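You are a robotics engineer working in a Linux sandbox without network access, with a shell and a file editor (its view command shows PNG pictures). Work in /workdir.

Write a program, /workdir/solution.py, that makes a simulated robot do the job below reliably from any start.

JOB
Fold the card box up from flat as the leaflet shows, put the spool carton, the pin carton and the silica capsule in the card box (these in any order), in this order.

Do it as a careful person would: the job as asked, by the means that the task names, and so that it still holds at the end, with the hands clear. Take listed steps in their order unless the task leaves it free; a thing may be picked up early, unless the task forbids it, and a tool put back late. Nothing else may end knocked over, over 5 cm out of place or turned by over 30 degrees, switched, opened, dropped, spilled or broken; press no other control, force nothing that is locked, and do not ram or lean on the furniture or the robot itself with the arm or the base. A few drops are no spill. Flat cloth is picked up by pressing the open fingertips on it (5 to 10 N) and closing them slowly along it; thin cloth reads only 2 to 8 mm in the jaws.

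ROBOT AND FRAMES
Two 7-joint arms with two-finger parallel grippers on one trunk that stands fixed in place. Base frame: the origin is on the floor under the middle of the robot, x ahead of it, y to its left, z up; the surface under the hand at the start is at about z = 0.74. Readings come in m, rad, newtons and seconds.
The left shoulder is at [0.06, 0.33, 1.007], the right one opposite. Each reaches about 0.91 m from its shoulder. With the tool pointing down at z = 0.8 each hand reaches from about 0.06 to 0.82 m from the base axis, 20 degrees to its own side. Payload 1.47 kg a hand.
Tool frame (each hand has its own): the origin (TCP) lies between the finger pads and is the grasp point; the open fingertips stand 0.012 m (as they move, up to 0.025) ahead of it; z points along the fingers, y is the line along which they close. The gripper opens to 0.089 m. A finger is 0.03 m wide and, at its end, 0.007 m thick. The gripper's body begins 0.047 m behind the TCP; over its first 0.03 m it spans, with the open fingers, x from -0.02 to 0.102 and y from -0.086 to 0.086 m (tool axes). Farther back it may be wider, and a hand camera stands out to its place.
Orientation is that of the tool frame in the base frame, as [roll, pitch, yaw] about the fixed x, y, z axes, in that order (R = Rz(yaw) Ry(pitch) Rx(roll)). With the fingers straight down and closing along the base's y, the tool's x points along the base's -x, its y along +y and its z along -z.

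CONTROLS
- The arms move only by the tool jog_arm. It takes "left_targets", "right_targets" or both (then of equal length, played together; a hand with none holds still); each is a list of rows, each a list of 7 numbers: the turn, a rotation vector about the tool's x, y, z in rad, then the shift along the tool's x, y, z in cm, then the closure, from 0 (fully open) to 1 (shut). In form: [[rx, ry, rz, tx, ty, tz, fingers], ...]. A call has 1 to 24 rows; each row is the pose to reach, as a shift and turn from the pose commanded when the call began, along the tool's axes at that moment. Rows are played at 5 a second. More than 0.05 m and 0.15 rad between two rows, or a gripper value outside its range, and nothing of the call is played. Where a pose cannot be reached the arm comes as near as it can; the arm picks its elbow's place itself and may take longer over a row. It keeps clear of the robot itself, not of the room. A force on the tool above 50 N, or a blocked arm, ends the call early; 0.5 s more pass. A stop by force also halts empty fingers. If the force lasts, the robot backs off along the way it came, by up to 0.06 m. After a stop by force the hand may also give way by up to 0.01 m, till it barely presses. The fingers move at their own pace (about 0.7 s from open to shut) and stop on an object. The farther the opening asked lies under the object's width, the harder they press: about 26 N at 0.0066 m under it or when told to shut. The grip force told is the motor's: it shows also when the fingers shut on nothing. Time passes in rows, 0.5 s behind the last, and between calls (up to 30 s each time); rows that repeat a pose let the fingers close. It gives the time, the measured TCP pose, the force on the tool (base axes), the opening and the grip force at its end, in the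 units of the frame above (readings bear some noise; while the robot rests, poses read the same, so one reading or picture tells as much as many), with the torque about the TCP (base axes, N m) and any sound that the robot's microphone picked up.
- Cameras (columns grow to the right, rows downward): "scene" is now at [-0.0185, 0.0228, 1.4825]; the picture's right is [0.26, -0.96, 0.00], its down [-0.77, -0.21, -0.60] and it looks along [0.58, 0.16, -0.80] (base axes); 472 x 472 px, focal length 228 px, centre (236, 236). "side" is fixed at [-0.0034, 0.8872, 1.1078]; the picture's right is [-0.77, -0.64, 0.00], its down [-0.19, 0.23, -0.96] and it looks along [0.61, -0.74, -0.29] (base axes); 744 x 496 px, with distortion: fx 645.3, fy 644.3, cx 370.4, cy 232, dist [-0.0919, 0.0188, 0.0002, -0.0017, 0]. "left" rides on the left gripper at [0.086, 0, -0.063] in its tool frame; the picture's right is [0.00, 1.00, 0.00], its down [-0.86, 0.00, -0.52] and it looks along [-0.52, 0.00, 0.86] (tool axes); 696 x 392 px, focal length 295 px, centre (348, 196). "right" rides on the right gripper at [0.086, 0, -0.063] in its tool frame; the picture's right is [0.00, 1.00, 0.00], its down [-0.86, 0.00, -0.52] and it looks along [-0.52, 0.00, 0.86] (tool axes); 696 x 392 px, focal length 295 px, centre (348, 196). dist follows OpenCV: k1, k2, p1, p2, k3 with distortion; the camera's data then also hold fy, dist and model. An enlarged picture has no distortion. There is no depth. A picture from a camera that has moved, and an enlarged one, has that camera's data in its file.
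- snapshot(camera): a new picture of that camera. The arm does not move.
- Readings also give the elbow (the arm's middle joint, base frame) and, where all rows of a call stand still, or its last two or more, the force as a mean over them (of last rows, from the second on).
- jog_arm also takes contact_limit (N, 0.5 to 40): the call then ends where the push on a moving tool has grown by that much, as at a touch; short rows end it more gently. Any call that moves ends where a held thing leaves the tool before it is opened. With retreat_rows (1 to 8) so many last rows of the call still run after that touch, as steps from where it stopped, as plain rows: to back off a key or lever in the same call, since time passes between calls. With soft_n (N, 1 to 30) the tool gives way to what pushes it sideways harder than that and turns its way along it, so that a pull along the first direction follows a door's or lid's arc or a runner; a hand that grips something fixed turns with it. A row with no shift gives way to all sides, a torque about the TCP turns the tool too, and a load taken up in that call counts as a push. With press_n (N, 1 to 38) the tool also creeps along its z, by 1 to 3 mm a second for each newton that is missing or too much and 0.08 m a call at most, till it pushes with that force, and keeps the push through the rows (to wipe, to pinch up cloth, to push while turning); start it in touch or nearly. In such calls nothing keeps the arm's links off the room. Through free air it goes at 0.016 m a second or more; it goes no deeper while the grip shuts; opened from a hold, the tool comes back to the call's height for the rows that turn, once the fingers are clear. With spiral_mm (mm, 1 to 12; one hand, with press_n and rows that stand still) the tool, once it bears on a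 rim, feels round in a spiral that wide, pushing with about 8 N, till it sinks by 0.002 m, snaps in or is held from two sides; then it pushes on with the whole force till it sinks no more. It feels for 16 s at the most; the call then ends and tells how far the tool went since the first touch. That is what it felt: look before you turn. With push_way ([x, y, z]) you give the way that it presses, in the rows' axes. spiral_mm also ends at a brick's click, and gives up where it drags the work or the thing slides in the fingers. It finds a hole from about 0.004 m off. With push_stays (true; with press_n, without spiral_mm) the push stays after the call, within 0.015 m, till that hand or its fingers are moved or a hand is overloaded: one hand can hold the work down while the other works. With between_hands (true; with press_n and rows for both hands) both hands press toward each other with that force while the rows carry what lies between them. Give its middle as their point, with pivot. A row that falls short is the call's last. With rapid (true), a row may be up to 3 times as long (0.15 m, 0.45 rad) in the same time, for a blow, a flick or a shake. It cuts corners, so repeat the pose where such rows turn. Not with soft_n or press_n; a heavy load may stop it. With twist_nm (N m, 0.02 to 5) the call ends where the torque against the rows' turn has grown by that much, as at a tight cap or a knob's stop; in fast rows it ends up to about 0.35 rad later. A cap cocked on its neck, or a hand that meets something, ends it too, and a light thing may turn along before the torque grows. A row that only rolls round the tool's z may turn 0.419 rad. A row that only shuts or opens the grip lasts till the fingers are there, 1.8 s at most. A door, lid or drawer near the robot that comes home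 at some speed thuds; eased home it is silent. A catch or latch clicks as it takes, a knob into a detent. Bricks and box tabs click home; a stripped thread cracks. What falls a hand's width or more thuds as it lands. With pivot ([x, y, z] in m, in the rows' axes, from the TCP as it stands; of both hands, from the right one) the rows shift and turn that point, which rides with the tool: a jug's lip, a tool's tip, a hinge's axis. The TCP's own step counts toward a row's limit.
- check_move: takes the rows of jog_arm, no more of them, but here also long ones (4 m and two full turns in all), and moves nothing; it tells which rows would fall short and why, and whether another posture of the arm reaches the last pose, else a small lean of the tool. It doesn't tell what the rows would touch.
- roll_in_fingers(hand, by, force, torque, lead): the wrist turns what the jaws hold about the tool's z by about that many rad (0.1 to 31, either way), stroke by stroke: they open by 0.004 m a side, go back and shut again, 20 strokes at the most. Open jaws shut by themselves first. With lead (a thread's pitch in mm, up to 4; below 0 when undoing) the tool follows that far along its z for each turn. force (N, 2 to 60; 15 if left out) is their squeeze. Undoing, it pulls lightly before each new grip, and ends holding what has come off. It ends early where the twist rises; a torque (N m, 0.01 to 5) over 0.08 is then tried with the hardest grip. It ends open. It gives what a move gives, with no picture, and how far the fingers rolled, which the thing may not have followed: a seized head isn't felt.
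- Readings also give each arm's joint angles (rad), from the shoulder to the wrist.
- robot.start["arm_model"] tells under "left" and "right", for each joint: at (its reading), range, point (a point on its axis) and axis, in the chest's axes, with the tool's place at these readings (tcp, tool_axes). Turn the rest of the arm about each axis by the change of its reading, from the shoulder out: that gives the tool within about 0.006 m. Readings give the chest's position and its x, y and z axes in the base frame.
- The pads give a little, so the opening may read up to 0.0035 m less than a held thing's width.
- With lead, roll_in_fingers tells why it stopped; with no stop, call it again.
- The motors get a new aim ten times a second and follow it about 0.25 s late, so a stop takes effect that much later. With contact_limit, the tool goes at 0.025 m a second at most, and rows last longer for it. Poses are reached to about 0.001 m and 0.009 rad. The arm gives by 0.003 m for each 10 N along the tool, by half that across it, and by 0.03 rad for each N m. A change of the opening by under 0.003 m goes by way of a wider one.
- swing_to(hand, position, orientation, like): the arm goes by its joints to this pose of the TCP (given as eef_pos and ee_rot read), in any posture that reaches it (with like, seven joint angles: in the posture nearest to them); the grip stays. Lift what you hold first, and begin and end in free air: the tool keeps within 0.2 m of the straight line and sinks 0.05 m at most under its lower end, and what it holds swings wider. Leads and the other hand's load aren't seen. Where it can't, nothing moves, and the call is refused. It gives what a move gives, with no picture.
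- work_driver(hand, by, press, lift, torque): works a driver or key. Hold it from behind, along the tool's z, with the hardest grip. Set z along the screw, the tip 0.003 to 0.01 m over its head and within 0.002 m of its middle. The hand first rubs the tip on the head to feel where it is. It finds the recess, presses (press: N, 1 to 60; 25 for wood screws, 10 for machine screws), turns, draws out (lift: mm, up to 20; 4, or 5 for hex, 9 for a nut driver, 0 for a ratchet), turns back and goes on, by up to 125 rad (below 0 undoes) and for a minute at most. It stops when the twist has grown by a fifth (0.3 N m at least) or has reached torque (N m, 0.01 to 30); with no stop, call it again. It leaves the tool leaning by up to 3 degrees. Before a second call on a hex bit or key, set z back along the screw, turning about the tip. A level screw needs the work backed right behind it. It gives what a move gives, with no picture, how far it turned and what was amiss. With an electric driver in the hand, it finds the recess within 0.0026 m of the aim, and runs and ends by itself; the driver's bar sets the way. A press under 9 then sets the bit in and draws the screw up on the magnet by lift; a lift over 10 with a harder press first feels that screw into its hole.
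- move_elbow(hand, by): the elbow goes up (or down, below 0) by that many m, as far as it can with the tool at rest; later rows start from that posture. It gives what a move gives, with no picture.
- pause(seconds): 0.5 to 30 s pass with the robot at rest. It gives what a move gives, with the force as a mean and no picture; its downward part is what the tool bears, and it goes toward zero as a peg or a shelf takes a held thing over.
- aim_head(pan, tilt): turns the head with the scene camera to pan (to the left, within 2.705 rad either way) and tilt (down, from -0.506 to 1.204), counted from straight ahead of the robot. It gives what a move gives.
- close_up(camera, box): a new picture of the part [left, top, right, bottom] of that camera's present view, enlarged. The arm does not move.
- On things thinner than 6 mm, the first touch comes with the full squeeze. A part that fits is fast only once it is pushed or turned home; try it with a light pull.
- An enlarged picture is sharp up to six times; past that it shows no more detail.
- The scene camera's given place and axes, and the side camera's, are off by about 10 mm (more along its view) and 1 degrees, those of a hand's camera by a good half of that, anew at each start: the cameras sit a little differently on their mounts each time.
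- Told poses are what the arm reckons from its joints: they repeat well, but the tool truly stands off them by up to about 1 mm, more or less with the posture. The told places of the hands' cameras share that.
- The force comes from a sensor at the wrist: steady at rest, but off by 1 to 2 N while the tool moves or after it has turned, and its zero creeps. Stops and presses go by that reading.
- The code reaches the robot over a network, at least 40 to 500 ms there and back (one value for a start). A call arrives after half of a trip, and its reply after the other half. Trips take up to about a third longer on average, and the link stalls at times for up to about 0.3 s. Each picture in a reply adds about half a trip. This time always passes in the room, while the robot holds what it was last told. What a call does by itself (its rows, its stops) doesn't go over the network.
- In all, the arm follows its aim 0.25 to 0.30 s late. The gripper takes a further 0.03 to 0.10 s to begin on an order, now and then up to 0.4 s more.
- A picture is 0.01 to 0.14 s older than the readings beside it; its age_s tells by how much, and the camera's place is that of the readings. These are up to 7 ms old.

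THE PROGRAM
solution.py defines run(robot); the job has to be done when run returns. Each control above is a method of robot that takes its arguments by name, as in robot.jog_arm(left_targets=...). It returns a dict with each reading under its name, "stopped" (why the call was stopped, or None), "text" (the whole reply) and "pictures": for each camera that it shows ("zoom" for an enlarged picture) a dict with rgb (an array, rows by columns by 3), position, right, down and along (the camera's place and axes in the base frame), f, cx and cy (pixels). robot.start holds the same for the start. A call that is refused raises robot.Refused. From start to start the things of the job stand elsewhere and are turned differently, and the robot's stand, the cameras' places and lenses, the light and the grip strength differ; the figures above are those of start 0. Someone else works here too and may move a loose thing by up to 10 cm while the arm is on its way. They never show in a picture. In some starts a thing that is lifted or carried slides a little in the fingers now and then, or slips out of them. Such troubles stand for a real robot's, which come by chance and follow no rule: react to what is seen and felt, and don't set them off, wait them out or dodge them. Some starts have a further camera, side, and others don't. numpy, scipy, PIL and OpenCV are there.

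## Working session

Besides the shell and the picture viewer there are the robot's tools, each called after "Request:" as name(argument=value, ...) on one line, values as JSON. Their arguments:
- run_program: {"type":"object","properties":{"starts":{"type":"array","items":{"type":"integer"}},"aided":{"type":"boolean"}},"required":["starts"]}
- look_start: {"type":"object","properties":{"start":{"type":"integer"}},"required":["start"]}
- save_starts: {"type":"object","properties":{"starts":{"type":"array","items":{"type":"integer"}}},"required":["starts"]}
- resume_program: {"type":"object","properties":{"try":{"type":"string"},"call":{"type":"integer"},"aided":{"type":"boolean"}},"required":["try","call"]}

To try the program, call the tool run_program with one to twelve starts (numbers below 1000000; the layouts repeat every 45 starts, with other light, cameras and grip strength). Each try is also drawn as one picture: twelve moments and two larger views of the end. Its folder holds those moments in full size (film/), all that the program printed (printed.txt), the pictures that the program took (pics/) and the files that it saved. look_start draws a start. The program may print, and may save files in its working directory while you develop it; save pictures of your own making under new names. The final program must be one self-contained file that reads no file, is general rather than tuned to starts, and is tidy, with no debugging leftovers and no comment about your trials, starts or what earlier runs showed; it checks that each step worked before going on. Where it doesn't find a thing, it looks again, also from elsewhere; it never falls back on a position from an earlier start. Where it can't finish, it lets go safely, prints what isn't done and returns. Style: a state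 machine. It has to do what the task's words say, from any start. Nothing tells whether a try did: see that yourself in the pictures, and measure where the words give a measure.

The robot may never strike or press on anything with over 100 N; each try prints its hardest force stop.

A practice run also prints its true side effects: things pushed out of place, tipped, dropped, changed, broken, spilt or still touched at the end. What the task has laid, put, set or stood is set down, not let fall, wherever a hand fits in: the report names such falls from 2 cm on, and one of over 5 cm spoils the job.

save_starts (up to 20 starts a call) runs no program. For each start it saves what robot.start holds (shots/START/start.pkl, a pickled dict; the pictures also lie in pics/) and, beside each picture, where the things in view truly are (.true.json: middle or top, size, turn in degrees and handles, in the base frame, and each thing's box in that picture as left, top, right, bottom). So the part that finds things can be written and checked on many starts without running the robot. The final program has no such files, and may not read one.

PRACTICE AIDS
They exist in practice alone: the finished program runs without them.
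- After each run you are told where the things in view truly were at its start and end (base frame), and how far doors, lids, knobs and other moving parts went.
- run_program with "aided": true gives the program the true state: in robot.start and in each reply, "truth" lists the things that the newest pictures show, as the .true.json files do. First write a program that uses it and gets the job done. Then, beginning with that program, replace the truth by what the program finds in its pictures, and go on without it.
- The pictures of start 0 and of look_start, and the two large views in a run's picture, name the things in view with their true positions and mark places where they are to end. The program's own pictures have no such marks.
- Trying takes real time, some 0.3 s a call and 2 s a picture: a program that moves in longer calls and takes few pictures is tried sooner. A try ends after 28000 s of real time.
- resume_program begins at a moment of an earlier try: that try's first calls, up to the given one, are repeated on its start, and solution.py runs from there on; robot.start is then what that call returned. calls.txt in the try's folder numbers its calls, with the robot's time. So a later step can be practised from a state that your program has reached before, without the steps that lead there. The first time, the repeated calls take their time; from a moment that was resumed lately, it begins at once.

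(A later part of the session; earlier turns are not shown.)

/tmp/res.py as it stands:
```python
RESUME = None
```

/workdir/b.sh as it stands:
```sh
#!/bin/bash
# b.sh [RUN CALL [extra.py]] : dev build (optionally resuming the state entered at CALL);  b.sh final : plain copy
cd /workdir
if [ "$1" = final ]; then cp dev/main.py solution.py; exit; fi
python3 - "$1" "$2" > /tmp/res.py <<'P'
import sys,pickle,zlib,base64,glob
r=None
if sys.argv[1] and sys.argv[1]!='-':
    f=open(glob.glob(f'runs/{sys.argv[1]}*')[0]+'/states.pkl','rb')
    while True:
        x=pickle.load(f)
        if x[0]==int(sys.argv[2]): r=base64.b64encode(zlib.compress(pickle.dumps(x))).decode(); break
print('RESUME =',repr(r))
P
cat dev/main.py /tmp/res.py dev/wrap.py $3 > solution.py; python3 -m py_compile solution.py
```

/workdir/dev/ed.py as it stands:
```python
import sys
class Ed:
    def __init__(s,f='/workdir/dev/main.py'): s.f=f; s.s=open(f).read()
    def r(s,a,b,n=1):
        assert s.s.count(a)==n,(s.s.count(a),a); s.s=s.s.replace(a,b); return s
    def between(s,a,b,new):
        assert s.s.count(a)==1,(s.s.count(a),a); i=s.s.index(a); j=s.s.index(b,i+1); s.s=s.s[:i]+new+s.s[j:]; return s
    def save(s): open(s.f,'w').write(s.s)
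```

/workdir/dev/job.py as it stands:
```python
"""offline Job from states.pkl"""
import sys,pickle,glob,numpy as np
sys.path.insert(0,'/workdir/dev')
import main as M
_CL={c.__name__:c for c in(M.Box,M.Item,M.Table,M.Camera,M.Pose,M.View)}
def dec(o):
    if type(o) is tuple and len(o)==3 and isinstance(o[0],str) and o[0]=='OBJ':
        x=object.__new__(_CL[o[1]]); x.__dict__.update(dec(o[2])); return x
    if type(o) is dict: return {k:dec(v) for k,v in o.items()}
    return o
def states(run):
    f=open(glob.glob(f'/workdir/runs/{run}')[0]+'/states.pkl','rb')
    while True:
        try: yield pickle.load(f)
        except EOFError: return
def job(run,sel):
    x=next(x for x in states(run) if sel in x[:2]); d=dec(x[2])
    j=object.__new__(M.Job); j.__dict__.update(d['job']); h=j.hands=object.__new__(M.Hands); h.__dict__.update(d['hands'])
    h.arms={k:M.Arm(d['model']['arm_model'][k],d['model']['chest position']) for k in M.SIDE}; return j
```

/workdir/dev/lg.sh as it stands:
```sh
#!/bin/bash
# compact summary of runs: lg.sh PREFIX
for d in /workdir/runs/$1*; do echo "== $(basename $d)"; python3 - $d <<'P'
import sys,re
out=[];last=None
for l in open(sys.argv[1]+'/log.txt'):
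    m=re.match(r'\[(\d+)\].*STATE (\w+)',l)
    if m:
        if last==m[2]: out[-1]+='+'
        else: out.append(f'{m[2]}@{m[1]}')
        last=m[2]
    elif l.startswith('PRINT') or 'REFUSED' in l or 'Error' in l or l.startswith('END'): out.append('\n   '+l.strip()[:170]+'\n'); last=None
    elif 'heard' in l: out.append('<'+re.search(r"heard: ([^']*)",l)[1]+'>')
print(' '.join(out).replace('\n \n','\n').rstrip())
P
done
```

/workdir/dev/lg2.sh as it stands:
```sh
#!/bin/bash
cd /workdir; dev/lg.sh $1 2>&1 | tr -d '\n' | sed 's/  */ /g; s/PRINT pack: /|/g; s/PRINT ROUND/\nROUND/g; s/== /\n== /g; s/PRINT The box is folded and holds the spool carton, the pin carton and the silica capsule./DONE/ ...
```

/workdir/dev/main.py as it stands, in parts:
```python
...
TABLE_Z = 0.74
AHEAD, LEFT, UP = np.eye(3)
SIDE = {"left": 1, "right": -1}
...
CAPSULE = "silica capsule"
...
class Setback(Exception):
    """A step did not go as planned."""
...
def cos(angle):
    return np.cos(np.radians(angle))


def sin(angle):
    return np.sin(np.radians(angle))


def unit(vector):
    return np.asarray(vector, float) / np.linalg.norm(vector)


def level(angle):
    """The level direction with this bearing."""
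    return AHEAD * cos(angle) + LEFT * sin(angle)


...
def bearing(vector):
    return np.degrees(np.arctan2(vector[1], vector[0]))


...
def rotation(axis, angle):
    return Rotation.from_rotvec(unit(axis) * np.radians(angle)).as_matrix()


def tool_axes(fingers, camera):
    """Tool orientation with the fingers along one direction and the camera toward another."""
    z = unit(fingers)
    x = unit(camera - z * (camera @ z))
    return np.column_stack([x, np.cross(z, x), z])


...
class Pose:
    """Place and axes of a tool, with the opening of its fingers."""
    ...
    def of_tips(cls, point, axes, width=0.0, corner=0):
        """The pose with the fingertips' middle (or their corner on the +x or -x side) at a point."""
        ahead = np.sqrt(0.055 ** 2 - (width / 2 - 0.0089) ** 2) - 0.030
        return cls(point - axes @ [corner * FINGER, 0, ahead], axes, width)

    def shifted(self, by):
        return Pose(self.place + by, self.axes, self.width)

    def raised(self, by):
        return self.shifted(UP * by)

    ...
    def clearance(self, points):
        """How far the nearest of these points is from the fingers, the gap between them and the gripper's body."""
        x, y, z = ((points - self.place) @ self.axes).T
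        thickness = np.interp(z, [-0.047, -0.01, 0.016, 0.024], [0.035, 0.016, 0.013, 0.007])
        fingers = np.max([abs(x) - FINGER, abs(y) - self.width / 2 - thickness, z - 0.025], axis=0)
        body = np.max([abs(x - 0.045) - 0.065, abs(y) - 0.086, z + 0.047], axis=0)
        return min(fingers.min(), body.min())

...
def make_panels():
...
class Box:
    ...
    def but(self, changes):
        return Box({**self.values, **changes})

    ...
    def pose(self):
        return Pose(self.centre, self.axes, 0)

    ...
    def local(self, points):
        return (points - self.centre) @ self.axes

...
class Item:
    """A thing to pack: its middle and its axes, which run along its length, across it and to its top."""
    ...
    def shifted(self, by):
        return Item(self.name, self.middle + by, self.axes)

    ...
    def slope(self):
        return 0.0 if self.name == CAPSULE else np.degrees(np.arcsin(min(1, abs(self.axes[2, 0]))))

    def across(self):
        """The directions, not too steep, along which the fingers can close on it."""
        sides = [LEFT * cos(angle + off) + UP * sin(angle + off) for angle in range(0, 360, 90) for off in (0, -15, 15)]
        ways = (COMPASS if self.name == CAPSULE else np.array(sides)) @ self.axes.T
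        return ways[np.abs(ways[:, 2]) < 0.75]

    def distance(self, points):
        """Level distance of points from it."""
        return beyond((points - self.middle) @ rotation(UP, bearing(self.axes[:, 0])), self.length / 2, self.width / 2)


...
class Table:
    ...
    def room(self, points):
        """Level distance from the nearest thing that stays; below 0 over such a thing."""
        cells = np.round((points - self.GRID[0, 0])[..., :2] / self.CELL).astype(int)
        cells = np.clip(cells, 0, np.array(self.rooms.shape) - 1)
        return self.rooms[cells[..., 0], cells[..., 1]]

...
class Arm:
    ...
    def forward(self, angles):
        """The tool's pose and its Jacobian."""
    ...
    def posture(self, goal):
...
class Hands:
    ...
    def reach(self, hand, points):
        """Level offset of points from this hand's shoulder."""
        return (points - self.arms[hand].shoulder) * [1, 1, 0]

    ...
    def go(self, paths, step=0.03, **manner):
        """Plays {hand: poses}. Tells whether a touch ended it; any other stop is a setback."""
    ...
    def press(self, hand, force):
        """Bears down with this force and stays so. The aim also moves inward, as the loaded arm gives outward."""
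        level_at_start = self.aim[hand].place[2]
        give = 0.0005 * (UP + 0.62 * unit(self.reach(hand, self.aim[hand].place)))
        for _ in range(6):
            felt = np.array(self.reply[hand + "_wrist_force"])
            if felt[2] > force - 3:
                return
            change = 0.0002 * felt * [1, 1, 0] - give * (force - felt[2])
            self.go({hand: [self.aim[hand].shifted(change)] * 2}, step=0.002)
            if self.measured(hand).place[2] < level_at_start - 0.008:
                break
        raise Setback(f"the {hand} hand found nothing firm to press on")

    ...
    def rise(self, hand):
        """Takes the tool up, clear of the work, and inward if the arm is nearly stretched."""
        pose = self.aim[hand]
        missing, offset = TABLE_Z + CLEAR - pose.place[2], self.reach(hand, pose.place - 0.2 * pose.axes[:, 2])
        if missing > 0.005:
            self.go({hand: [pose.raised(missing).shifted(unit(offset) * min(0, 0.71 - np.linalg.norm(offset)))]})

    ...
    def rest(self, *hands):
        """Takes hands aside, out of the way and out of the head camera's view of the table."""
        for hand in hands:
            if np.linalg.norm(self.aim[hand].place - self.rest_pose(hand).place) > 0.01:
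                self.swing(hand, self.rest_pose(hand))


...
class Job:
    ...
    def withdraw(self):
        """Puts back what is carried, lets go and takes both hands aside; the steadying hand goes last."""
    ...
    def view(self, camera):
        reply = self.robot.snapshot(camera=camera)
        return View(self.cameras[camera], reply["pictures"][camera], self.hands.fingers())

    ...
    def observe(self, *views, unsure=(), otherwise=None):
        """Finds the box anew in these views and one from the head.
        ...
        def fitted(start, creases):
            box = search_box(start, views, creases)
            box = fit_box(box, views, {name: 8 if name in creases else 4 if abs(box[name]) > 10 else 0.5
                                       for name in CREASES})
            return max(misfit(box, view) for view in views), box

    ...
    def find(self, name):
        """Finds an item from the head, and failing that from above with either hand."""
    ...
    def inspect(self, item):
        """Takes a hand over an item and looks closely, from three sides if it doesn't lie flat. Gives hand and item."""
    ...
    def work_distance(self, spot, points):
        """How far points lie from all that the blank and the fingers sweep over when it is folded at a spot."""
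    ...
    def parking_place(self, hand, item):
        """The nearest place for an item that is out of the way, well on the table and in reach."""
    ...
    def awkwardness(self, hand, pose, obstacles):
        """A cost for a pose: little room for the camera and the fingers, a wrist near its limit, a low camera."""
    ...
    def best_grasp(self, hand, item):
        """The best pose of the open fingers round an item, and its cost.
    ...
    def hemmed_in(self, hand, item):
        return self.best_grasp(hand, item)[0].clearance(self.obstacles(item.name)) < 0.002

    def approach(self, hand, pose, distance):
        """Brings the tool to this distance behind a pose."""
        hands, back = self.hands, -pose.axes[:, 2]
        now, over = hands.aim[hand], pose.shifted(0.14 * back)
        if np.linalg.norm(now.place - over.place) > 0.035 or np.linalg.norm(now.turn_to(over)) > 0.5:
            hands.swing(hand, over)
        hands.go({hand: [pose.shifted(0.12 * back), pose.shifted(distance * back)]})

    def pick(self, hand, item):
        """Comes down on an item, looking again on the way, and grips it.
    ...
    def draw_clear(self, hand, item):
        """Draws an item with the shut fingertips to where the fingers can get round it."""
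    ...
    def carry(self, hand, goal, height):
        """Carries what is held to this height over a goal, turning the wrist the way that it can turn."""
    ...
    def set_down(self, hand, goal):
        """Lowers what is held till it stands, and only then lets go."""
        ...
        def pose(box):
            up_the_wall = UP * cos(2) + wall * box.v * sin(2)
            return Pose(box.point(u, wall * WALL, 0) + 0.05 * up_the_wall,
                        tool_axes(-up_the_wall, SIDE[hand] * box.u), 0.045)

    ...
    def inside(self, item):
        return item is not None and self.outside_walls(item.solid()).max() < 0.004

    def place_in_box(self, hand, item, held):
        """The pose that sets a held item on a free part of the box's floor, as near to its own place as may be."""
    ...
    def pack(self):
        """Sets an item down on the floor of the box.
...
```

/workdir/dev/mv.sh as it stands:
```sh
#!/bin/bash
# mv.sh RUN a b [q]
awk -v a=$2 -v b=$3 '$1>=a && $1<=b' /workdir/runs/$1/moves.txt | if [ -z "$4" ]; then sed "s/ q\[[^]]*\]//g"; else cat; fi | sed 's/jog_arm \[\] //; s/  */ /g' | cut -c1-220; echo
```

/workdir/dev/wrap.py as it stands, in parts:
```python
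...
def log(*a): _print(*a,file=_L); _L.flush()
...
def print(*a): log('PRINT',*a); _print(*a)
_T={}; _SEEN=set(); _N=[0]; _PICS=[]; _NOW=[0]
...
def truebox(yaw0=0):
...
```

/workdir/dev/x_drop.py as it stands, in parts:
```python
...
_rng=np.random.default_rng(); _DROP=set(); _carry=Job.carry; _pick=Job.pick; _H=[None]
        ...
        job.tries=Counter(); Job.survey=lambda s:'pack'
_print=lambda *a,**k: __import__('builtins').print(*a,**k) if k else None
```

```bash
cd /workdir && python3 - <<'P'
import sys,time; sys.path.insert(0,'dev')
import job,numpy as np,main as M
np.set_printoptions(precision=3,suppress=True,linewidth=200)
for run in('036_start3029','036_start34','036_start31'):
    j=job.job(run,'pack'); print(run,[(a.shoulder,a.chest+a.points[0]) for a in j.hands.arms.values()])
j=job.job('036_start3029','pack')
print(np.linalg.norm(j.hands.reach('left',np.array([0.7492,0.1803,0.92]))),np.linalg.norm(j.hands.reach('right',np.array([0.7311,-0.0678,0.843]))))
a=j.hands.arms['left']; print(a.limits.T)
for z in(0.78,0.86,0.92,0.98):
    for r in np.arange(0.66,0.8,0.005):
        g=M.Pose(a.shoulder*[1,1,0]+[r,0,z],M.tool_axes(-M.UP,M.AHEAD),0); q=np.array(a.posture(g))
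        if q[3]<0.45 or np.linalg.norm(a.forward(q)[0].place-g.place)>0.001: print(z,round(r,3),q); break
P
grep -h "stretched" runs/03[0-3]*/log.txt | head
```

```text
036_start3029 [(array([0.06 , 0.33 , 1.007]), array([0.06 , 0.33 , 1.007])), (array([ 0.06 , -0.33 ,  1.007]), array([ 0.06 , -0.33 ,  1.007]))]
036_start34 [(array([0.06 , 0.33 , 1.007]), array([0.06 , 0.33 , 1.007])), (array([ 0.06 , -0.33 ,  1.007]), array([ 0.06 , -0.33 ,  1.007]))]
036_start31 [(array([0.06 , 0.33 , 1.007]), array([0.06 , 0.33 , 1.007])), (array([ 0.06 , -0.33 ,  1.007]), array([ 0.06 , -0.33 ,  1.007]))]
0.7051941931127906 0.7203731047172708
[[-3.054 -2.025 -3.054 -0.052 -3.054 -1.658 -3.054]
 [ 3.054  2.059  3.054  3.159  3.054  3.107  3.054]]
0.78 0.725 [-0.     1.363  0.     0.4   -0.     1.378  0.   ]
0.86 0.72 [-0.     1.24  -0.     0.4   -0.     1.497  0.   ]
0.92 0.705 [-0.     1.145 -0.     0.4   -0.     1.596  0.   ]
0.98 0.69 [-0.     1.061 -0.     0.379 -0.     1.696  0.   ]
   ![322] jog_arm ['left hand out of reach, approached as far as the arm can: row 16 (row 16: the arm is stretched; short by 0.02 m and 0.0 rad)']
   ![325] jog_arm ['left hand out of reach, approached as far as the arm can: row 3 (row 3: the arm is stretched; short by 0.009 m and 0.0 rad)']
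   ![326] jog_arm ['left hand out of reach, approached as far as the arm can: row 1 (row 1: the arm is stretched; short by 0.009 m and 0.0 rad)']
   ![327] jog_arm ['left hand out of reach, approached as far as the arm can: row 1 (row 1: the arm is stretched; short by 0.014 m and 0.0 rad)']
   ![350] jog_arm ['left hand out of reach, approached as far as the arm can: row 7 (row 7: the arm is stretched; short by 0.008 m and 0.087 rad)']
   ![354] jog_arm ['left hand out of reach, approached as far as the arm can: row 5 (row 5: the arm is stretched; short by 0.027 m and 0.0 rad)']
   ![355] jog_arm ['left hand out of reach, approached as far as the arm can: row 1 (row 1: the arm is stretched; short by 0.009 m and 0.0 rad)']
   ![368] jog_arm ['left hand out of reach, approached as far as the arm can: row 7 (row 7: the arm is stretched; short by 0.005 m and 0.052 rad)']
   ![372] jog_arm ['left hand out of reach, approached as far as the arm can: row 4 (row 4: the arm is stretched; short by 0.03 m and 0.0 rad)']
   ![373] jog_arm ['left hand out of reach, approached as far as the arm can: row 1 (row 1: the arm is stretched; short by 0.008 m and 0.0 rad)']
```

```bash
cd /workdir && grep -l "stretched" runs/03[0-3]*/log.txt; f=$(grep -l "stretched" runs/03[0-3]*/log.txt | head -1); grep -B6 "\[322\] jog" $f | cut -c1-150; dev/mv.sh $(basename $(dirname $f)) 316 323 | cut -c1-120
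```

```text
runs/030_start36/log.txt
[307] t=554 STATE roll_end clicks 2
[307] t=554 STATE pack clicks 2
  [312] obs [31.9, 4.1] 1.3s (0.907,-0.043,-0.2) err(634.2,398.1,89.2) Wf=88/88 Wb=118/85 Elf=88/89 Elb=32/89 Ol=49/87 Tl=90/62 Il=93/82 Erf=88/90 Erb
  [313] item spool carton [0.5965 0.3719] 0 err [0.5 1.9] 0 z0.756 tilt 0
  [316] item spool carton [0.5949 0.3703] -0 err [-1.1  0.3] -0 z0.756 tilt 0
  [318] item spool carton [0.5945 0.3704] -0 err [-1.5  0.4] -0 z0.756 tilt 0
   ![322] jog_arm ['left hand out of reach, approached as far as the arm can: row 16 (row 16: the arm is stretched; short by 0.02 m and 0.0 rad)']
317 570.7 l [0.5951 0.37 0.8126] F[ 0. 0.4 -0.6] w0.0601
319 573.1 jog_arm ['contact_limit'] l [0.594 0.3702 0.7777] F[-0.1 0.1 0.2] w0.0603
320 575.0 l [0.594 0.3702 0.7779] F[-0.2 -0.2 0.3] w0.0323
321 576.6 l [0.594 0.3702 0.7779] F[-1.5 0. 3. ] w0.0321
322 580.5 l [0.7596 0.1749 0.8612] F[-0.8 0.4 -2.6] w0.0321
323 585.3 jog_arm ['contact_limit'] l [0.7597 0.1753 0.8075] F[ 0.1 0. -2.6] w0.0321
```

```bash
cd /workdir && python3 - <<'P'
import sys; sys.path.insert(0,'dev')
from ed import Ed
e=Ed()
e.r('min(0, 0.71 - np.linalg.norm(offset))','min(0, REACH - np.linalg.norm(offset))')
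e.r('''CLEAR = 0.17 ''','''REACH = 0.68                        # how far from its shoulder a hand can point straight down with ease
CLEAR = 0.17 ''')
e.r('np.clip((np.linalg.norm(offset) - 0.70) / 0.0036, 0, 40)','np.clip((np.linalg.norm(offset) - REACH) / 0.004, 0, 40)')
e.r('reach - 0.32 - 0.002 * item.slope(), 0.73 - reach]','reach - nearest, farthest - reach]')
e.r('''        margins = [self.work_distance(self.spot, grid)''','''        nearest, farthest = (0.48, REACH - 0.04) if item.slope() > 15 else (0.32, REACH + 0.01)
        margins = [self.work_distance(self.spot, grid)''')
e.r('''        fits = [fitted(self.box, unsure)]
''','''        shut = {crease: 90 for hand in self.locked for crease in end_creases(SIDE[hand])}
        fits = [fitted(self.box.but(shut), unsure)]
''')
e.r('''        creases = [(name, end) for name in ("outer", "top", "inner")]
        sprung = dict(zip(creases, (52, 50, 50)))''','''        sprung = dict(zip(end_creases(end), (52, 50, 50)))''')
e.r('dict.fromkeys(creases, 90)','dict.fromkeys(end_creases(end), 90)')
e.r('''PANELS = make_panels()''','''def end_creases(end):
    return [(name, end) for name in ("outer", "top", "inner")]


PANELS = make_panels()''')
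e.between('''    def draw_clear(self, hand, item):''','''    def carry(self, hand''','''    def draw_clear(self, hand, item):
        """Draws an item with the shut fingertips to where the fingers can get round it.

        A carton is drawn by its leading edge, so that it rolls over instead of dragging the box along.
        """
        hands, obstacles = self.hands, self.obstacles(item.name)
        lead, lengths = (0, (0.018, 0.04)) if item.name == CAPSULE else (0.015, (item.width,))

        def cost(way):
            scraping = sum(max(0, -item.shifted(way * part).distance(obstacles).min()) for part in (0.3, 0.6, 1))
            return 1000 * scraping + self.best_grasp(hand, item.shifted(way))[1]

        way = min((length * level(bearing(side)) for length in lengths for side in item.across()), key=cost)
        tips = item.middle + UP * item.height / 2 + lead * unit(way)
        top = min((Pose.of_tips(tips, tool_axes(-UP, side * np.cross(UP, way))) for side in (-1, 1)),
                  key=lambda pose: self.awkwardness(hand, pose, obstacles))
        self.approach(hand, top, 0.05)
        if hands.go({hand: [top.raised(-0.008)]}, step=0.004, contact_limit=3):
            hands.go({hand: [hands.aim[hand]] * 3 + [hands.aim[hand].shifted(1.25 * way)]}, step=0.0025, press_n=5)
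        hands.rise(hand)

''')
e.r('''        if not self.inside(item) or (self.tries[item.name] <= 4 and not self.hemmed_in(hand, item)):
''','''        if not self.inside(item) or self.tries[item.name] <= 4:
''')
e.r('''    def hemmed_in(self, hand, item):
        return self.best_grasp(hand, item)[0].clearance(self.obstacles(item.name)) < 0.002

''','')
e.r('''        if self.hemmed_in(hand, item):
            self.draw_clear(hand, item)
            raise Setback(f"the {name} had to be drawn clear first")
        grasp = self.best_grasp(hand, item)[0]
''','''        grasp = self.best_grasp(hand, item)[0]
        if grasp.clearance(self.obstacles(name)) < 0.002:
            self.draw_clear(hand, item)
            raise Setback(f"the {name} had to be drawn clear first")
''')
e.save()
e=Ed('/workdir/dev/x_drop.py')
e.r('N=7','N=5').r('rnd<4','rnd<3').r('d=_rng.uniform(-0.03,0.04)','d=_rng.uniform(-0.028,-0.01) if _rng.random()<0.7 else _rng.uniform(0.02,0.045)').save()
P
python3 - <<'P'
import sys,glob,os; sys.path.insert(0,'/workdir/dev')
import job,numpy as np,main as M
# parking places with the shorter reach, in every recorded layout
bad=0;n=0
for p in sorted(glob.glob('/workdir/runs/03[0-6]*')):
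    r=os.path.basename(p)
    for st in('make_room','pack'):
        try: j=job.job(r,st)
        except Exception as e: continue
        for k,it in list(j.items.items()):
            if not hasattr(it,'axes'):
                d=it.__dict__; c=d.get('centre',d.get('place',d.get('middle'))); j.items[k]=M.Item(k,np.array([c[0],c[1],0.756]),M.rotation(M.UP,d['yaw']))
        for it in j.items.values():
            for sl in (0,45):
                if sl and st!='pack': continue
                t=M.Item(it.name,it.middle,it.axes@M.rotation(M.LEFT,sl)); n+=1
                try: j.parking_place('left' if it.middle[1]>0.06 else 'right',t)
                except M.Setback as e: print(r,st,sl,e)
print(n)
P
./b.sh - 0 dev/x_drop.py
```

```text
Traceback (most recent call last):
  File "<stdin>", line 16, in <module>
AttributeError: 'Item' object has no attribute 'middle'
```

Request:
run_program(starts=[34,17,3029], aided=true)

```text
start 34: the program ran to its end; ended at 867 s after 512 calls; force stops 0; side effects: sample pin was dropped, not set down; pin carton was let fall 7 cm into its place; picture: runs/037_start34/film.png
truly, at the start (base frame, m): card box middle [0.594, -0.18, 0.741], turned 95.0 degrees; spool carton middle [0.68, 0.214, 0.756], turned 158.0 degrees; card box inside top [0.59, -0.181, 0.743], turned 95.0 degrees; pin carton middle [0.764, -0.298, 0.756], turned 144.0 degrees; silica capsule middle [0.738, -0.416, 0.757], turned 59.0 degrees; card box back wall middle [0.496, -0.189, 0.741], turned to 0.0 degrees (shut 90.0, open 0.0); card box left back ear middle [0.51, -0.323, 0.741], turned to 0.0 degrees (shut 90.0, open 0.0); card box right back ear middle [0.486, -0.055, 0.741], turned to 0.0 degrees (shut 90.0, open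 0.0); card box right inner wall middle [0.576, 0.028, 0.741], turned to 0.0 degrees (shut 90.0, open 0.0); card box right wall top middle [0.579, -0.006, 0.741], turned to 0.0 degrees (shut 90.0, open 0.0); card box left outer wall middle [0.606, -0.32, 0.741], turned to 0.0 degrees (shut 90.0, open 0.0); card box right outer wall middle [0.582, -0.041, 0.741], turned to 0.0 degrees (shut 90.0, open 0.0); card box left wall top middle [0.609, -0.355, 0.741], turned to 0.0 degrees (shut 90.0, open 0.0); card box left inner wall middle [0.612, -0.389, 0.741], turned to 0.0 degrees (shut 90.0, open 0.0)
truly, at the end (base frame, m): card box middle [0.458, 0.021, 0.741], turned -88.0 degrees; spool carton middle [0.708, 0.15, 0.756], turned -109.0 degrees; card box inside top [0.462, 0.021, 0.743], turned -88.0 degrees; pin carton middle [0.472, -0.062, 0.759], turned 92.0 degrees; silica capsule middle [0.671, -0.054, 0.757], turned 81.0 degrees; punch holder middle [0.506, 0.605, 0.76], turned -90.0 degrees; top plate middle [0.686, 0.605, 0.751], turned -90.0 degrees; card box left wall top middle [0.454, 0.126, 0.804], turned to 91.2 degrees (shut 90.0, open 0.0)
truly, parts that move: card box back wall turns from 90 (shut) to 0 (open) degrees: 0 at the start, 0 to 153.5 on the way, 87.3 at the end; card box left back ear turns from 90 (shut) to 0 (open) degrees: 0 at the start, -53.6 to 156.8 on the way, 89.6 at the end; card box right back ear turns from 90 (shut) to 0 (open) degrees: 0 at the start, -53.6 to 154.4 on the way, 89.6 at the end; card box right inner wall turns from 90 (shut) to 0 (open) degrees: 0 at the start, 0 to 109.3 on the way, 89.6 at the end; card box right wall top turns from 90 (shut) to 0 (open) degrees: 0 at the start, 0 to 91.8 on the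 way, 89.8 at the end; card box left outer wall turns from 90 (shut) to 0 (open) degrees: 0 at the start, 0 to 90.4 on the way, 89.5 at the end; card box right outer wall turns from 90 (shut) to 0 (open) degrees: 0 at the start, -0.1 to 90.4 on the way, 89.5 at the end; card box left wall top turns from 90 (shut) to 0 (open) degrees: 0 at the start, 0 to 91.3 on the way, 91.2 at the end

start 17: the program ran to its end; ended at 1793 s after 1103 calls; force stops 0; side effects: sample spool was dropped, not set down; spool carton was let fall 8 cm into its place; picture: runs/037_start17/film.png
truly, at the start (base frame, m): card box middle [0.528, 0.085, 0.741], turned 118.0 degrees; spool carton middle [0.504, 0.339, 0.756], turned 17.0 degrees; card box inside top [0.524, 0.083, 0.743], turned 118.0 degrees; pin carton middle [0.418, -0.368, 0.756], turned -28.0 degrees; silica capsule middle [0.471, -0.257, 0.757], turned 26.0 degrees; card box left back ear middle [0.507, -0.08, 0.741], turned to 0.0 degrees (shut 90.0, open 0.0); card box right outer wall middle [0.461, 0.208, 0.741], turned to 0.0 degrees (shut 90.0, open 0.0); card box right back ear middle [0.378, 0.158, 0.741], turned to 0.0 degrees (shut 90.0, open 0.0); card box right wall top middle [0.444, 0.239, 0.741], turned to 0.0 degrees (shut 90.0, open 0.0); card box right inner wall middle [0.428, 0.269, 0.741], turned to 0.0 degrees (shut 90.0, open 0.0); card box back wall middle [0.441, 0.038, 0.741], turned to 0.0 degrees (shut 90.0, open 0.0); card box right front ear middle [0.549, 0.25, 0.741], turned to 0.0 degrees (shut 90.0, open 0.0); card box left wall top middle [0.611, -0.069, 0.741], turned to 0.0 degrees (shut 90.0, open 0.0); card box left outer wall middle [0.595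, -0.038, 0.741], turned to 0.0 degrees (shut 90.0, open 0.0); card box left inner wall middle [0.628, -0.099, 0.741], turned to 0.0 degrees (shut 90.0, open 0.0); card box front wall middle [0.614, 0.132, 0.741], turned to 0.0 degrees (shut 90.0, open 0.0)
truly, at the end (base frame, m): card box middle [0.424, 0.128, 0.741], turned -89.0 degrees; spool carton middle [0.431, 0.2, 0.759], turned 70.0 degrees; card box inside top [0.428, 0.128, 0.743], turned -89.0 degrees; pin carton middle [0.641, -0.005, 0.756], turned 60.0 degrees; silica capsule middle [0.624, 0.115, 0.76], turned 66.0 degrees; stop post middle [0.456, 0.645, 0.786], turned -90.0 degrees; round punch middle [0.456, 0.705, 0.767], turned -90.0 degrees; punch holder middle [0.456, 0.705, 0.76], turned -90.0 degrees; card box left wall top middle [0.423, 0.234, 0.804], turned to 91.1 degrees (shut 90.0, open 0.0); card box left front ear middle [0.385, 0.233, 0.773], turned to 89.6 degrees (shut 90.0, open 0.0); card box left outer wall middle [0.423, 0.237, 0.773], turned to 89.5 degrees (shut 90.0, open 0.0); card box left inner wall middle [0.423, 0.23, 0.773], turned to 88.3 degrees (shut 90.0, open 0.0); card box left back ear middle [0.461, 0.234, 0.773], turned to 89.6 degrees (shut 90.0, open 0.0); top plate middle [0.636, 0.705, 0.751], turned -90.0 degrees; card box front wall middle [0.357, 0.127, 0.773], turned to 88.0 degrees (shut 90.0, open 0.0)
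truly, parts that move: card box left back ear turns from 90 (shut) to 0 (open) degrees: 0 at the start, -52.6 to 156.8 on the way, 89.6 at the end; card box right outer wall turns from 90 (shut) to 0 (open) degrees: 0 at the start, 0 to 90.4 on the way, 89.5 at the end; card box right back ear turns from 90 (shut) to 0 (open) degrees: 0 at the start, -52.6 to 156 on the way, 89.6 at the end; card box right wall top turns from 90 (shut) to 0 (open) degrees: 0 at the start, 0 to 90.9 on the way, 90.5 at the end; card box right inner wall turns from 90 (shut) to 0 (open) degrees: 0 at the start, 0 to 100.1 on the way, 88.9 at the end; card box back wall turns from 90 (shut) to 0 (open) degrees: 0 at the start, 0 to 153.2 on the way, 87.5 at the end; card box right front ear turns from 90 (shut) to 0 (open) degrees: 0 at the start, -52.7 to 150.2 on the way, 89.6 at the end; card box left wall top turns from 90 (shut) to 0 (open) degrees: 0 at the start, 0 to 91.2 on the way, 91.1 at the end

start 3029: the program ran to its end; ended at 2883 s after 1415 calls; force stops 0; side effects: sample pin was dropped, not set down; sample drier was dropped, not set down; pin carton was let fall 8 cm into its place; silica capsule was let fall 8 cm into its place; picture: runs/037_start3029/film.png
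truly, at the start (base frame, m): card box middle [0.619, 0.15, 0.741], turned 133.0 degrees; spool carton middle [0.743, 0.445, 0.756], turned 21.0 degrees; card box inside top [0.616, 0.147, 0.743], turned 133.0 degrees; pin carton middle [0.543, -0.243, 0.756], turned -51.0 degrees; silica capsule middle [0.637, -0.185, 0.757], turned 140.0 degrees; card box right inner wall middle [0.477, 0.303, 0.741], turned to 0.0 degrees (shut 90.0, open 0.0); card box right wall top middle [0.5, 0.278, 0.741], turned to 0.0 degrees (shut 90.0, open 0.0); card box right outer wall middle [0.524, 0.253, 0.741], turned to 0.0 degrees (shut 90.0, open 0.0); card box right back ear middle [0.457, 0.183, 0.741], turned to 0.0 degrees (shut 90.0, open 0.0); card box right front ear middle [0.599, 0.315, 0.741], turned to 0.0 degrees (shut 90.0, open 0.0); card box back wall middle [0.547, 0.083, 0.741], turned to 0.0 degrees (shut 90.0, open 0.0); card box front wall middle [0.691, 0.217, 0.741], turned to 0.0 degrees (shut 90.0, open 0.0); stop post middle [0.556, 0.645, 0.786], turned -90.0 degrees; card box left back ear middle [0.64, -0.015, 0.741], turned to 0.0 degrees (shut 90.0, open 0.0); card box left outer wall middle [0.714, 0.047, 0.741], turned to 0.0 degrees (shut 90.0, open 0.0)
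truly, at the end (base frame, m): card box middle [0.523, 0.093, 0.741], turned -88.0 degrees; spool carton middle [0.54, 0.169, 0.787], turned -179.0 degrees; card box inside top [0.527, 0.093, 0.743], turned -88.0 degrees; pin carton middle [0.529, 0.046, 0.759], turned -88.0 degrees; silica capsule middle [0.564, 0.113, 0.762], turned -92.0 degrees; stop post middle [0.556, 0.645, 0.786], turned -90.0 degrees; punch holder middle [0.556, 0.705, 0.76], turned -90.0 degrees; card box left front ear middle [0.482, 0.197, 0.773], turned to 89.6 degrees (shut 90.0, open 0.0); card box left wall top middle [0.52, 0.198, 0.804], turned to 90.9 degrees (shut 90.0, open 0.0); card box left outer wall middle [0.52, 0.202, 0.773], turned to 89.5 degrees (shut 90.0, open 0.0); card box left inner wall middle [0.52, 0.194, 0.773], turned to 88.4 degrees (shut 90.0, open 0.0); card box left back ear middle [0.559, 0.199, 0.774], turned to 89.5 degrees (shut 90.0, open 0.0)
truly, parts that move: card box right inner wall turns from 90 (shut) to 0 (open) degrees: 0 at the start, 0 to 108.9 on the way, 89.2 at the end; card box right wall top turns from 90 (shut) to 0 (open) degrees: 0 at the start, 0 to 90.5 on the way, 90.2 at the end; card box right outer wall turns from 90 (shut) to 0 (open) degrees: 0 at the start, 0 to 90.4 on the way, 89.5 at the end; card box right back ear turns from 90 (shut) to 0 (open) degrees: 0 at the start, -42.1 to 154.5 on the way, 89.5 at the end; card box right front ear turns from 90 (shut) to 0 (open) degrees: 0 at the start, -47.3 to 149.4 on the way, 89.6 at the end; card box back wall turns from 90 (shut) to 0 (open) degrees: 0 at the start, 0 to 150.4 on the way, 85.9 at the end; card box front wall turns from 90 (shut) to 0 (open) degrees: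 0 at the start, 0 to 151.7 on the way, 87.7 at the end; card box left back ear turns from 90 (shut) to 0 (open) degrees: 0 at the start, -42.1 to 157 on the way, 89.5 at the end
```

```bash
cd /workdir; dev/lg2.sh 037 | sed 's/survey@0.*<click, click>+ <click, click>+//; s/pack@/@/g' | cut -c1-700; grep -E "item (pin|spool).*err|TUMBLED" runs/037_start34/log.txt | tail -16 | cut -c1-120; grep -B1 -A1 press_n runs/037_start34/moves.txt | tail -12 | cut -c1-110
```

```text
== 037_start17 @327 |DROP spool d=-0.022 @346+ |DROP pin d=0.023 @391++ check@432 DONE 
ROUND [('spo', [47, -1, 19], 90), ('pin', [-47, 0, 19], 180), ('sil', [-1, 1, 20], 0)] @483 <thud> |DROP spool d=0.022 @499+ |DROP pin d=-0.015 @535++ check@576 DONE 
ROUND [('spo', [46, -0, 19], 90), ('pin', [-48, 2, 19], 180), ('sil', [0, 1, 20], 0)] @628 <thud> |DROP spool d=-0.018 @645+ |DROP pin d=-0.026 @681 |pin drawn @701 |pin drawn @720++ check@768 DONE 
ROUND [('spo', [47, 0, 19], 90), ('pin', [-48, -0, 19], 90), ('sil', [-0, 1, 20], 0)] @820 |DROP spool d=-0.016 @836 |spool drawn @857 |spool drawn @877 |spool drawn @897 |spool drawn @917+ |DROP pin d=-0.017 @946 |pin drawn @961+ |DROP capsule d=0.026 @995+ check@1022 DONE 
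ROUND [('spo', [72, 9, 19], 90), ('pin', [-48, 3, 19], 0), ('sil', [-1, 0, 22], 88)] PRINT out spool drawn PRINT out spool drawn END 1103 1792.9 real 1351
== 037_start3029 @324 |DROP spool d=0.043 @343++ |DROP pin d=-0.021 @406++ check@449 DONE 
ROUND [('spo', [46, 3, 19], 0), ('pin', [-50, 3, 19], 0), ('sil', [-1, -0, 20], 0)] @508 |DROP spool d=0.026 @524 |an arm was held up (out of reach) @552+ |DROP pin d=-0.015 @596 |pin drawn @616++ check@664 DONE 
ROUND [('spo', [45, 1, 19], 90), ('pin', [-47, 0, 19], 180), ('sil', [0, 0, 20], 0)] @724 |DROP spool d=-0.011 @740+ |DROP pin d=-0.018 @777++ check@819 DONE 
ROUND [('spo', [45, -2, 19], 90), ('pin', [-47, 3, 19], 90), ('sil', [0, -1, 20], 0)] @879 |DROP spool d=-0.022 @895 |an arm was held up (out of reach) @923 |an arm was held up (out of reach) @950 |an arm was held up (out of reach) @977 |an arm was held up (out of reach) @1004 |an arm was held up (out of reach) @1031 |left hand lost what it held @1053 |DROP pin d=-0.024 @1068 |pin drawn @1089+ |DROP capsule d=-0.011 @1125 |capsule drawn @1144 |a finger met something beside capsule @1163 |a finger met something beside capsule @1182 |a finger met something beside capsule @1201+ |an arm was held up (out of reach) @1240 |an arm was held up (out of reach) @1265 |an arm was held up (out of reach) 
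ROUND [('spo', [76, 19, 47], 90), ('pin', [-47, 4, 19], 0), ('sil', [19, 41, 22], 88)] END 1415 2883.2 real 2181
== 037_start34 @312 |DROP spool d=0.032 @331+ |DROP pin d=-0.024 @369 |pin drawn @383 |pin drawn @396 |pin drawn @409 |pin drawn @422++ check@450 DONE 
ROUND [('spo', [46, 0, 19], 90), ('pin', [-84, 9, 19], 0), ('sil', [1, -2, 20], 0)] PRINT out pin drawn PRINT out pin drawn END 512 866.8 real 722
  [385] item pin carton [ 0.4796 -0.0502  0.756 ] yaw 3 slope 0 up 1.00 err [ 8.6 -2.2 -3. ] 1 tilt 0
  [389] item pin carton [ 0.47   -0.0487  0.7592] yaw 2 slope 0 up 1.00 err [-1.  -0.7  0.2] 0 tilt 0
  [398] item pin carton [ 0.4798 -0.0521  0.756 ] yaw 3 slope 0 up 1.00 err [ 8.8 -2.1 -3. ] -0 tilt 0
  [402] item pin carton [ 0.47   -0.0506  0.7592] yaw 3 slope 0 up 1.00 err [-1.  -0.6  0.2] -0 tilt 0
  [411] item pin carton [ 0.4804 -0.0522  0.756 ] yaw 3 slope 0 up 1.00 err [ 9.4 -2.2 -3. ] -0 tilt 0
  [415] item pin carton [ 0.4702 -0.0507  0.7592] yaw 2 slope 0 up 1.00 err [-0.8 -0.7  0.2] -1 tilt 0
  [424] item pin carton [ 0.4777 -0.0552  0.756 ] yaw 3 slope 0 up 1.00 err [ 6.7 -2.2 -3. ] -0 tilt 0
  [428] item pin carton [ 0.47   -0.0537  0.7592] yaw 3 slope 0 up 1.00 err [-1.  -0.7  0.2] -0 tilt 0
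  [453] item spool carton [0.4552 0.0767 0.7592] yaw 2 slope 0 up 1.00 err [-0.8  0.7  0.2] -54 tilt 90
  [453] item pin carton [ 0.4711 -0.0547  0.7592] yaw 4 slope 0 up 1.00 err [ 0.1 -1.7  0.2] 1 tilt 0
  [472] item pin carton [ 0.4782 -0.055   0.756 ] yaw 3 slope 0 up 1.00 err [ 7.2 -2.  -3. ] -0 tilt 0
  [475] item pin carton [ 0.4699 -0.0538  0.7592] yaw 3 slope 0 up 1.00 err [-1.1 -0.8  0.2] 0 tilt 0
  [484] item spool carton [0.4807 0.0776 0.756 ] yaw 3 slope 0 up 1.00 err [24.7  1.6 -3. ] -55 tilt 90
  [487] item spool carton [0.4526 0.074  0.7592] yaw 3 slope 0 up 1.00 err [-3.4 -2.   0.2] -55 tilt 90
  [502] item pin carton [ 0.4829 -0.0547  0.756 ] yaw 3 slope 0 up 1.00 err [11.9 -2.7 -3. ] -0 tilt 0
  [505] item pin carton [ 0.4698 -0.0528  0.7592] yaw 3 slope 0 up 1.00 err [-1.2 -0.8  0.2] -0 tilt 0
--
419 710.3 jog_arm ['contact_limit'] r [ 0.4696 -0.036   0.7999] F[-0.3 -0.1  0.4] w0.0000 q[ 0.6  0.4  0.   2.
420 715.0 jog_arm ['press_n'] r [0.4674 0.0043 0.7814] F[ 0.1 -0.2  0.2] w0.0000 q[ 0.7  0.5  0.   2.  -0.   0
421 716.6 jog_arm [] r [0.4677 0.0039 0.9096] F[-0.2 -0.3 -0.1] w0.0000 q[ 0.6  0.2  0.   1.9 -0.   1.   0.7]
--
479 808.1 jog_arm ['contact_limit'] r [ 0.4696 -0.0385  0.8   ] F[-0.1 -0.3  0.7] w0.0000 q[ 0.6  0.4  0.   2.
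480 812.7 jog_arm ['press_n'] r [0.467  0.0015 0.7819] F[-0.2  0.1 -0.2] w0.0000 q[ 0.6  0.4  0.1  2.  -0.   0
481 814.3 jog_arm [] r [0.4673 0.001  0.9104] F[ 0.   0.1 -0.4] w0.0000 q[ 0.6  0.2  0.1  1.9 -0.   1.   0.6]
--
509 857.4 jog_arm ['contact_limit'] r [ 0.4695 -0.0378  0.7998] F[ 0.2 -0.2  0.4] w0.0000 q[ 0.6  0.4  0.1  2.
510 862.0 jog_arm ['press_n'] r [0.4678 0.0019 0.7822] F[ 0.4 -0.1 -0.2] w0.0000 q[ 0.6  0.5  0.1  2.  -0.   0
511 863.7 jog_arm [] r [0.4676 0.0021 0.9092] F[ 0.3  0.1 -0.3] w0.0000 q[ 0.6  0.2  0.1  1.9 -0.   1.   0.7]
```

```bash
cd /workdir && grep "out of reach," runs/037_start3029/log.txt | cut -c1-200 | head -4; for n in $(grep "out of reach," runs/037_start3029/log.txt | head -2 | grep -o '\[[0-9]*\]' | tr -d '[]'); do grep -E "^($((n-1))|$n) " runs/037_start3029/moves.txt; done; grep TUMBLED runs/037_start3029/log.txt | head -12 | cut -c1-130; python3 - <<'P'
import sys; sys.path.insert(0,'/workdir/dev')
import job,numpy as np,main as M
np.set_printoptions(precision=3,suppress=True)
j=job.job('037_start3029',923); it=j.items['spool carton']; print(it.middle,it.slope(),j.parking_place('left',it),j.table.front,j.spot.centre)
P
```

```text
   ![546] jog_arm ['left hand out of reach, approached as far as the arm can: row 20 (row 20: the arm is stretched; short by 0.001 m and 0.105 rad)']
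   ![917] jog_arm ['left hand out of reach, approached as far as the arm can: row 18 (row 18: the arm is stretched; short by 0.001 m and 0.07 rad)']
   ![944] jog_arm ['left hand out of reach, approached as far as the arm can: row 18 (row 18: the arm is stretched; short by 0.001 m and 0.07 rad)']
   ![971] jog_arm ['left hand out of reach, approached as far as the arm can: row 18 (row 18: the arm is stretched; short by 0.001 m and 0.07 rad)']
545 1124.0 jog_arm [] l [0.5324 0.1407 0.8062] F[ 0.2  0.5 -0.1] w0.0319 q[0.4 0.4 0.  2.1 0.  0.7 0.4]
546 1129.1 jog_arm [] l [0.6835 0.3797 0.8871] F[-0.5  0.1 -2.7] w0.0319 q[-0.   1.1 -0.1  0.5  0.1  1.8 -0.1]
916 1859.2 jog_arm [] l [0.5668 0.1722 0.8357] F[0.  0.2 0.1] w0.0319 q[0.3 0.4 0.  2.  0.  0.8 0.4]
917 1864.0 jog_arm [] l [0.7241 0.385  0.9164] F[-0.5  0.2 -2.6] w0.0319 q[-0.1  1.1 -0.1  0.5  0.1  1.7 -0. ]
  [497] TUMBLED spool carton [0.5194 0.1322 0.756 ] yaw -1 slope 1 up 0.08 err [ 0.4  0.2 -3. ] -0 tilt 0
  [539] TUMBLED spool carton [0.5322 0.1402 0.7844] yaw -0 slope 38 up 0.79 err [ 0.2 -0.8 -2.6] 90 tilt 90
  [566] TUMBLED spool carton [0.5209 0.1415 0.756 ] yaw -1 slope 0 up 1.00 err [ 0.9  0.5 -3. ] 1 tilt 90
  [610] TUMBLED pin carton [0.5389 0.0258 0.7574] yaw -1 slope 1 up 0.99 err [-0.1 -1.2 -1.6] 84 tilt 90
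  [629] TUMBLED pin carton [0.5397 0.0605 0.756 ] yaw -0 slope 1 up 0.07 err [ 0.7 -0.5 -3. ] -0 tilt 180
  [713] TUMBLED spool carton [0.5142 0.1358 0.756 ] yaw 1 slope 1 up -0.08 err [-0.8  0.8 -3. ] 5 tilt 90
  [868] TUMBLED spool carton [0.51   0.1355 0.756 ] yaw 5 slope 1 up 1.00 err [ 0.   0.5 -3. ] -4 tilt 90
  [910] TUMBLED spool carton [0.5349 0.1697 0.7868] yaw 5 slope 41 up 0.00 err [ 0.9 -0.3 -2.2] -90 tilt 90
  [937] TUMBLED spool carton [0.5335 0.1696 0.7867] yaw 4 slope 40 up -0.01 err [ 0.5 -0.4 -2.3] 89 tilt 90
  [964] TUMBLED spool carton [0.5372 0.1685 0.7872] yaw 3 slope 41 up 0.00 err [ 1.2 -0.5 -1.8] 89 tilt 90
  [991] TUMBLED spool carton [0.5431 0.1692 0.7878] yaw 2 slope 42 up -0.01 err [ 1.1  0.2 -2.2] 90 tilt 90
  [1018] TUMBLED spool carton [0.5421 0.1687 0.7873] yaw 2 slope 41 up 0.75 err [ 1.1 -0.3 -2.7] -90 tilt 90
[0.535 0.17  0.787] 40.65456798071446 [0.675 0.38  0.74 ] 0.42700000000000027 [0.52  0.082 0.74 ]
```

```bash
cd /workdir && python3 - <<'P'
import sys; sys.path.insert(0,'dev')
from ed import Ed
e=Ed()
e.between('''        pose = self.aim[hand]
        missing, offset''','''    def rest_pose''','''        pose = self.aim[hand]
        missing = TABLE_Z + CLEAR - pose.place[2]
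        if missing > 0.005:
            self.go({hand: [pose.shifted(UP * missing - self.overreach(hand, pose))]})

''')
e.r('''    def rows(self, paths, step):''','''    def overreach(self, hand, pose):
        """The level shift by which a pose takes the wrist too far out."""
        offset = self.reach(hand, pose.place - 0.27 * pose.axes[:, 2])
        return unit(offset) * max(0, np.linalg.norm(offset) - REACH)

    def rows(self, paths, step):''')
e.r('''max(0, 0.03 - self.table.room(sides).min()) + max(0, 0.012 - clearance))''','''max(0, 0.03 - self.table.room(sides).min()) + max(0, 0.012 - clearance)
                 + np.linalg.norm(self.hands.overreach(hand, pose)))''')
e.r('a wrist near its limit, a low camera','an arm near its limits, a low camera')
e.save()
P
cat > dev/x_roll.py <<'P'

def EXPERIMENT(job):
    hands=job.hands; hand='right'; job.pack(); job.pack()
    for lead,force,lean,step,ln in [(.015,5,0,.0025,.04),(.010,5,0,.0025,.04),(.010,10,0,.0025,.04),(.013,10,0,.0025,.04),(.013,15,0,.0025,.04),(.005,10,0,.0025,.045),(.013,10,0,.005,.04),(.010,8,20,.0025,.04),(.005,8,20,.0025,.04),(.010,8,-20,.0025,.04),(.015,10,0,.0025,.04),(.008,15,0,.0025,.04)]:
      try:
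        hands.rest(*SIDE); box=job.observe(); _,item=job.inspect(job.find('pin carton')); hands.rest('left')
        u=box.local(item.middle)
        if u[0]>-0.04 or abs(u[1])>0.02:
            item,held=job.pick(hand,item); g=job.place_in_box(hand,item,held); job.carry(hand,g,0.01); job.set_down(hand,g)
            hands.rest(*SIDE); box=job.observe(); _,item=job.inspect(job.find('pin carton')); hands.rest('left')
        way=level(bearing(item.axes[:,0])+90); way*=np.sign(way@box.u)
        t0=dict(_T['pin carton']); b0=truebox()
        tips=item.middle+UP*0.016+lead*way
        ax=tool_axes(-UP*cos(lean)+way*sin(lean),box.v)
        top=Pose.of_tips(tips+way*0.005*np.sign(lean),ax)
        job.approach(hand,top,0.05)
        if hands.go({hand:[top.raised(-0.008)]},step=0.004,contact_limit=3):
            hands.go({hand:[hands.aim[hand]]*3+[hands.aim[hand].shifted(ln*way)]},step=step,press_n=force)
        F=hands.reply[hand+'_wrist_force']; hands.rise(hand); job.view(hand); t1=_T['pin carton']; b1=truebox()
        log('PRINT ROLL',lead,force,lean,step,'truelead',round((tips-t0['centre'])@way*1e3),np.round(b0.local(np.array(t0['centre']))*1e3),t0['tilt'],np.round(b1.local(np.array(t1['centre']))*1e3),t1['tilt'],'box',np.round((b1.centre-b0.centre)*1e3),np.round(F,1))
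      except Setback as e: log('PRINT ROLL',lead,force,lean,e); job.withdraw()
_print=lambda *a,**k: __import__('builtins').print(*a,**k) if k else None
P
./b.sh 037_start17 327 dev/x_roll.py; sed -n '326,329p' runs/037_start17/calls.txt
```

```text
326 589.4 s snapshot
327 589.6 s close_up
328 591.6 s jog_arm
329 593.2 s jog_arm
```

Request:
resume_program(try="037_start17", call=327, aided=true)

```text
start 17: the program ran to its end; ended at 591 s after 1 calls; force stops 0; side effects: sample box front is still touched; picture: runs/038_start17/film.png
truly, at the start (base frame, m): card box middle [0.528, 0.085, 0.741], turned 118.0 degrees; spool carton middle [0.504, 0.339, 0.756], turned 17.0 degrees; card box inside top [0.524, 0.083, 0.743], turned 118.0 degrees; pin carton middle [0.418, -0.368, 0.756], turned -28.0 degrees; silica capsule middle [0.471, -0.257, 0.757], turned 26.0 degrees; card box left back ear middle [0.507, -0.08, 0.741], turned to 0.0 degrees (shut 90.0, open 0.0); card box right outer wall middle [0.461, 0.208, 0.741], turned to 0.0 degrees (shut 90.0, open 0.0); card box right back ear middle [0.378, 0.158, 0.741], turned to 0.0 degrees (shut 90.0, open 0.0); card box right wall top middle [0.444, 0.239, 0.741], turned to 0.0 degrees (shut 90.0, open 0.0); card box right inner wall middle [0.428, 0.269, 0.741], turned to 0.0 degrees (shut 90.0, open 0.0); card box back wall middle [0.441, 0.038, 0.741], turned to 0.0 degrees (shut 90.0, open 0.0); card box right front ear middle [0.549, 0.25, 0.741], turned to 0.0 degrees (shut 90.0, open 0.0); card box left wall top middle [0.611, -0.069, 0.741], turned to 0.0 degrees (shut 90.0, open 0.0); card box left outer wall middle [0.595, -0.038, 0.741], turned to 0.0 degrees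 (shut 90.0, open 0.0); card box left inner wall middle [0.628, -0.099, 0.741], turned to 0.0 degrees (shut 90.0, open 0.0); card box front wall middle [0.614, 0.132, 0.741], turned to 0.0 degrees (shut 90.0, open 0.0)
truly, at the end (base frame, m): card box middle [0.422, 0.08, 0.742], turned -89.0 degrees; spool carton middle [0.55, 0.41, 0.756], turned 92.0 degrees; card box inside top [0.426, 0.08, 0.743], turned -89.0 degrees; pin carton middle [0.418, -0.368, 0.756], turned -28.0 degrees; silica capsule middle [0.515, -0.239, 0.757], turned 16.0 degrees; card box right front ear middle [0.386, -0.025, 0.773], turned to 89.6 degrees (shut 90.0, open 0.0); card box front wall middle [0.355, 0.08, 0.773], turned to 88.0 degrees (shut 90.0, open 0.0); card box right inner wall middle [0.423, -0.021, 0.773], turned to 88.5 degrees (shut 90.0, open 0.0); card box right wall top middle [0.423, -0.025, 0.805], turned to 90.9 degrees (shut 90.0, open 0.0); card box right outer wall middle [0.423, -0.028, 0.773], turned to 89.5 degrees (shut 90.0, open 0.0); card box left wall top middle [0.421, 0.185, 0.805], turned to 91.1 degrees (shut 90.0, open 0.0); card box right back ear middle [0.461, -0.025, 0.773], turned to 89.6 degrees (shut 90.0, open 0.0); card box left outer wall middle [0.421, 0.189, 0.773], turned to 89.5 degrees (shut 90.0, open 0.0); card box left inner wall middle [0.421, 0.182, 0.773], turned to 88.3 degrees (shut 90.0, open 0.0); card box left back ear middle [0.459, 0.186, 0.773], turned to 89.6 degrees (shut 90.0, open 0.0); card box left front ear middle [0.383, 0.185, 0.773], turned to 89.6 degrees (shut 90.0, open 0.0)
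truly, parts that move: card box left back ear turns from 90 (shut) to 0 (open) degrees: 0 at the start, -52.6 to 156.8 on the way, 89.6 at the end; card box right outer wall turns from 90 (shut) to 0 (open) degrees: 0 at the start, 0 to 90.4 on the way, 89.5 at the end; card box right back ear turns from 90 (shut) to 0 (open) degrees: 0 at the start, -52.6 to 156 on the way, 89.6 at the end; card box right wall top turns from 90 (shut) to 0 (open) degrees: 0 at the start, 0 to 90.9 on the way, 90.9 at the end; card box right inner wall turns from 90 (shut) to 0 (open) degrees: 0 at the start, 0 to 100.1 on the way, 88.5 at the end; card box back wall turns from 90 (shut) to 0 (open) degrees: 0 at the start, 0 to 153.2 on the way, 87.7 at the end; card box right front ear turns from 90 (shut) to 0 (open) degrees: 0 at the start, -52.7 to 150.2 on the way, 89.6 at the end; card box left wall top turns from 90 (shut) to 0 (open) degrees: 0 at the start, 0 to 91.1 on the way, 91.1 at the end
```

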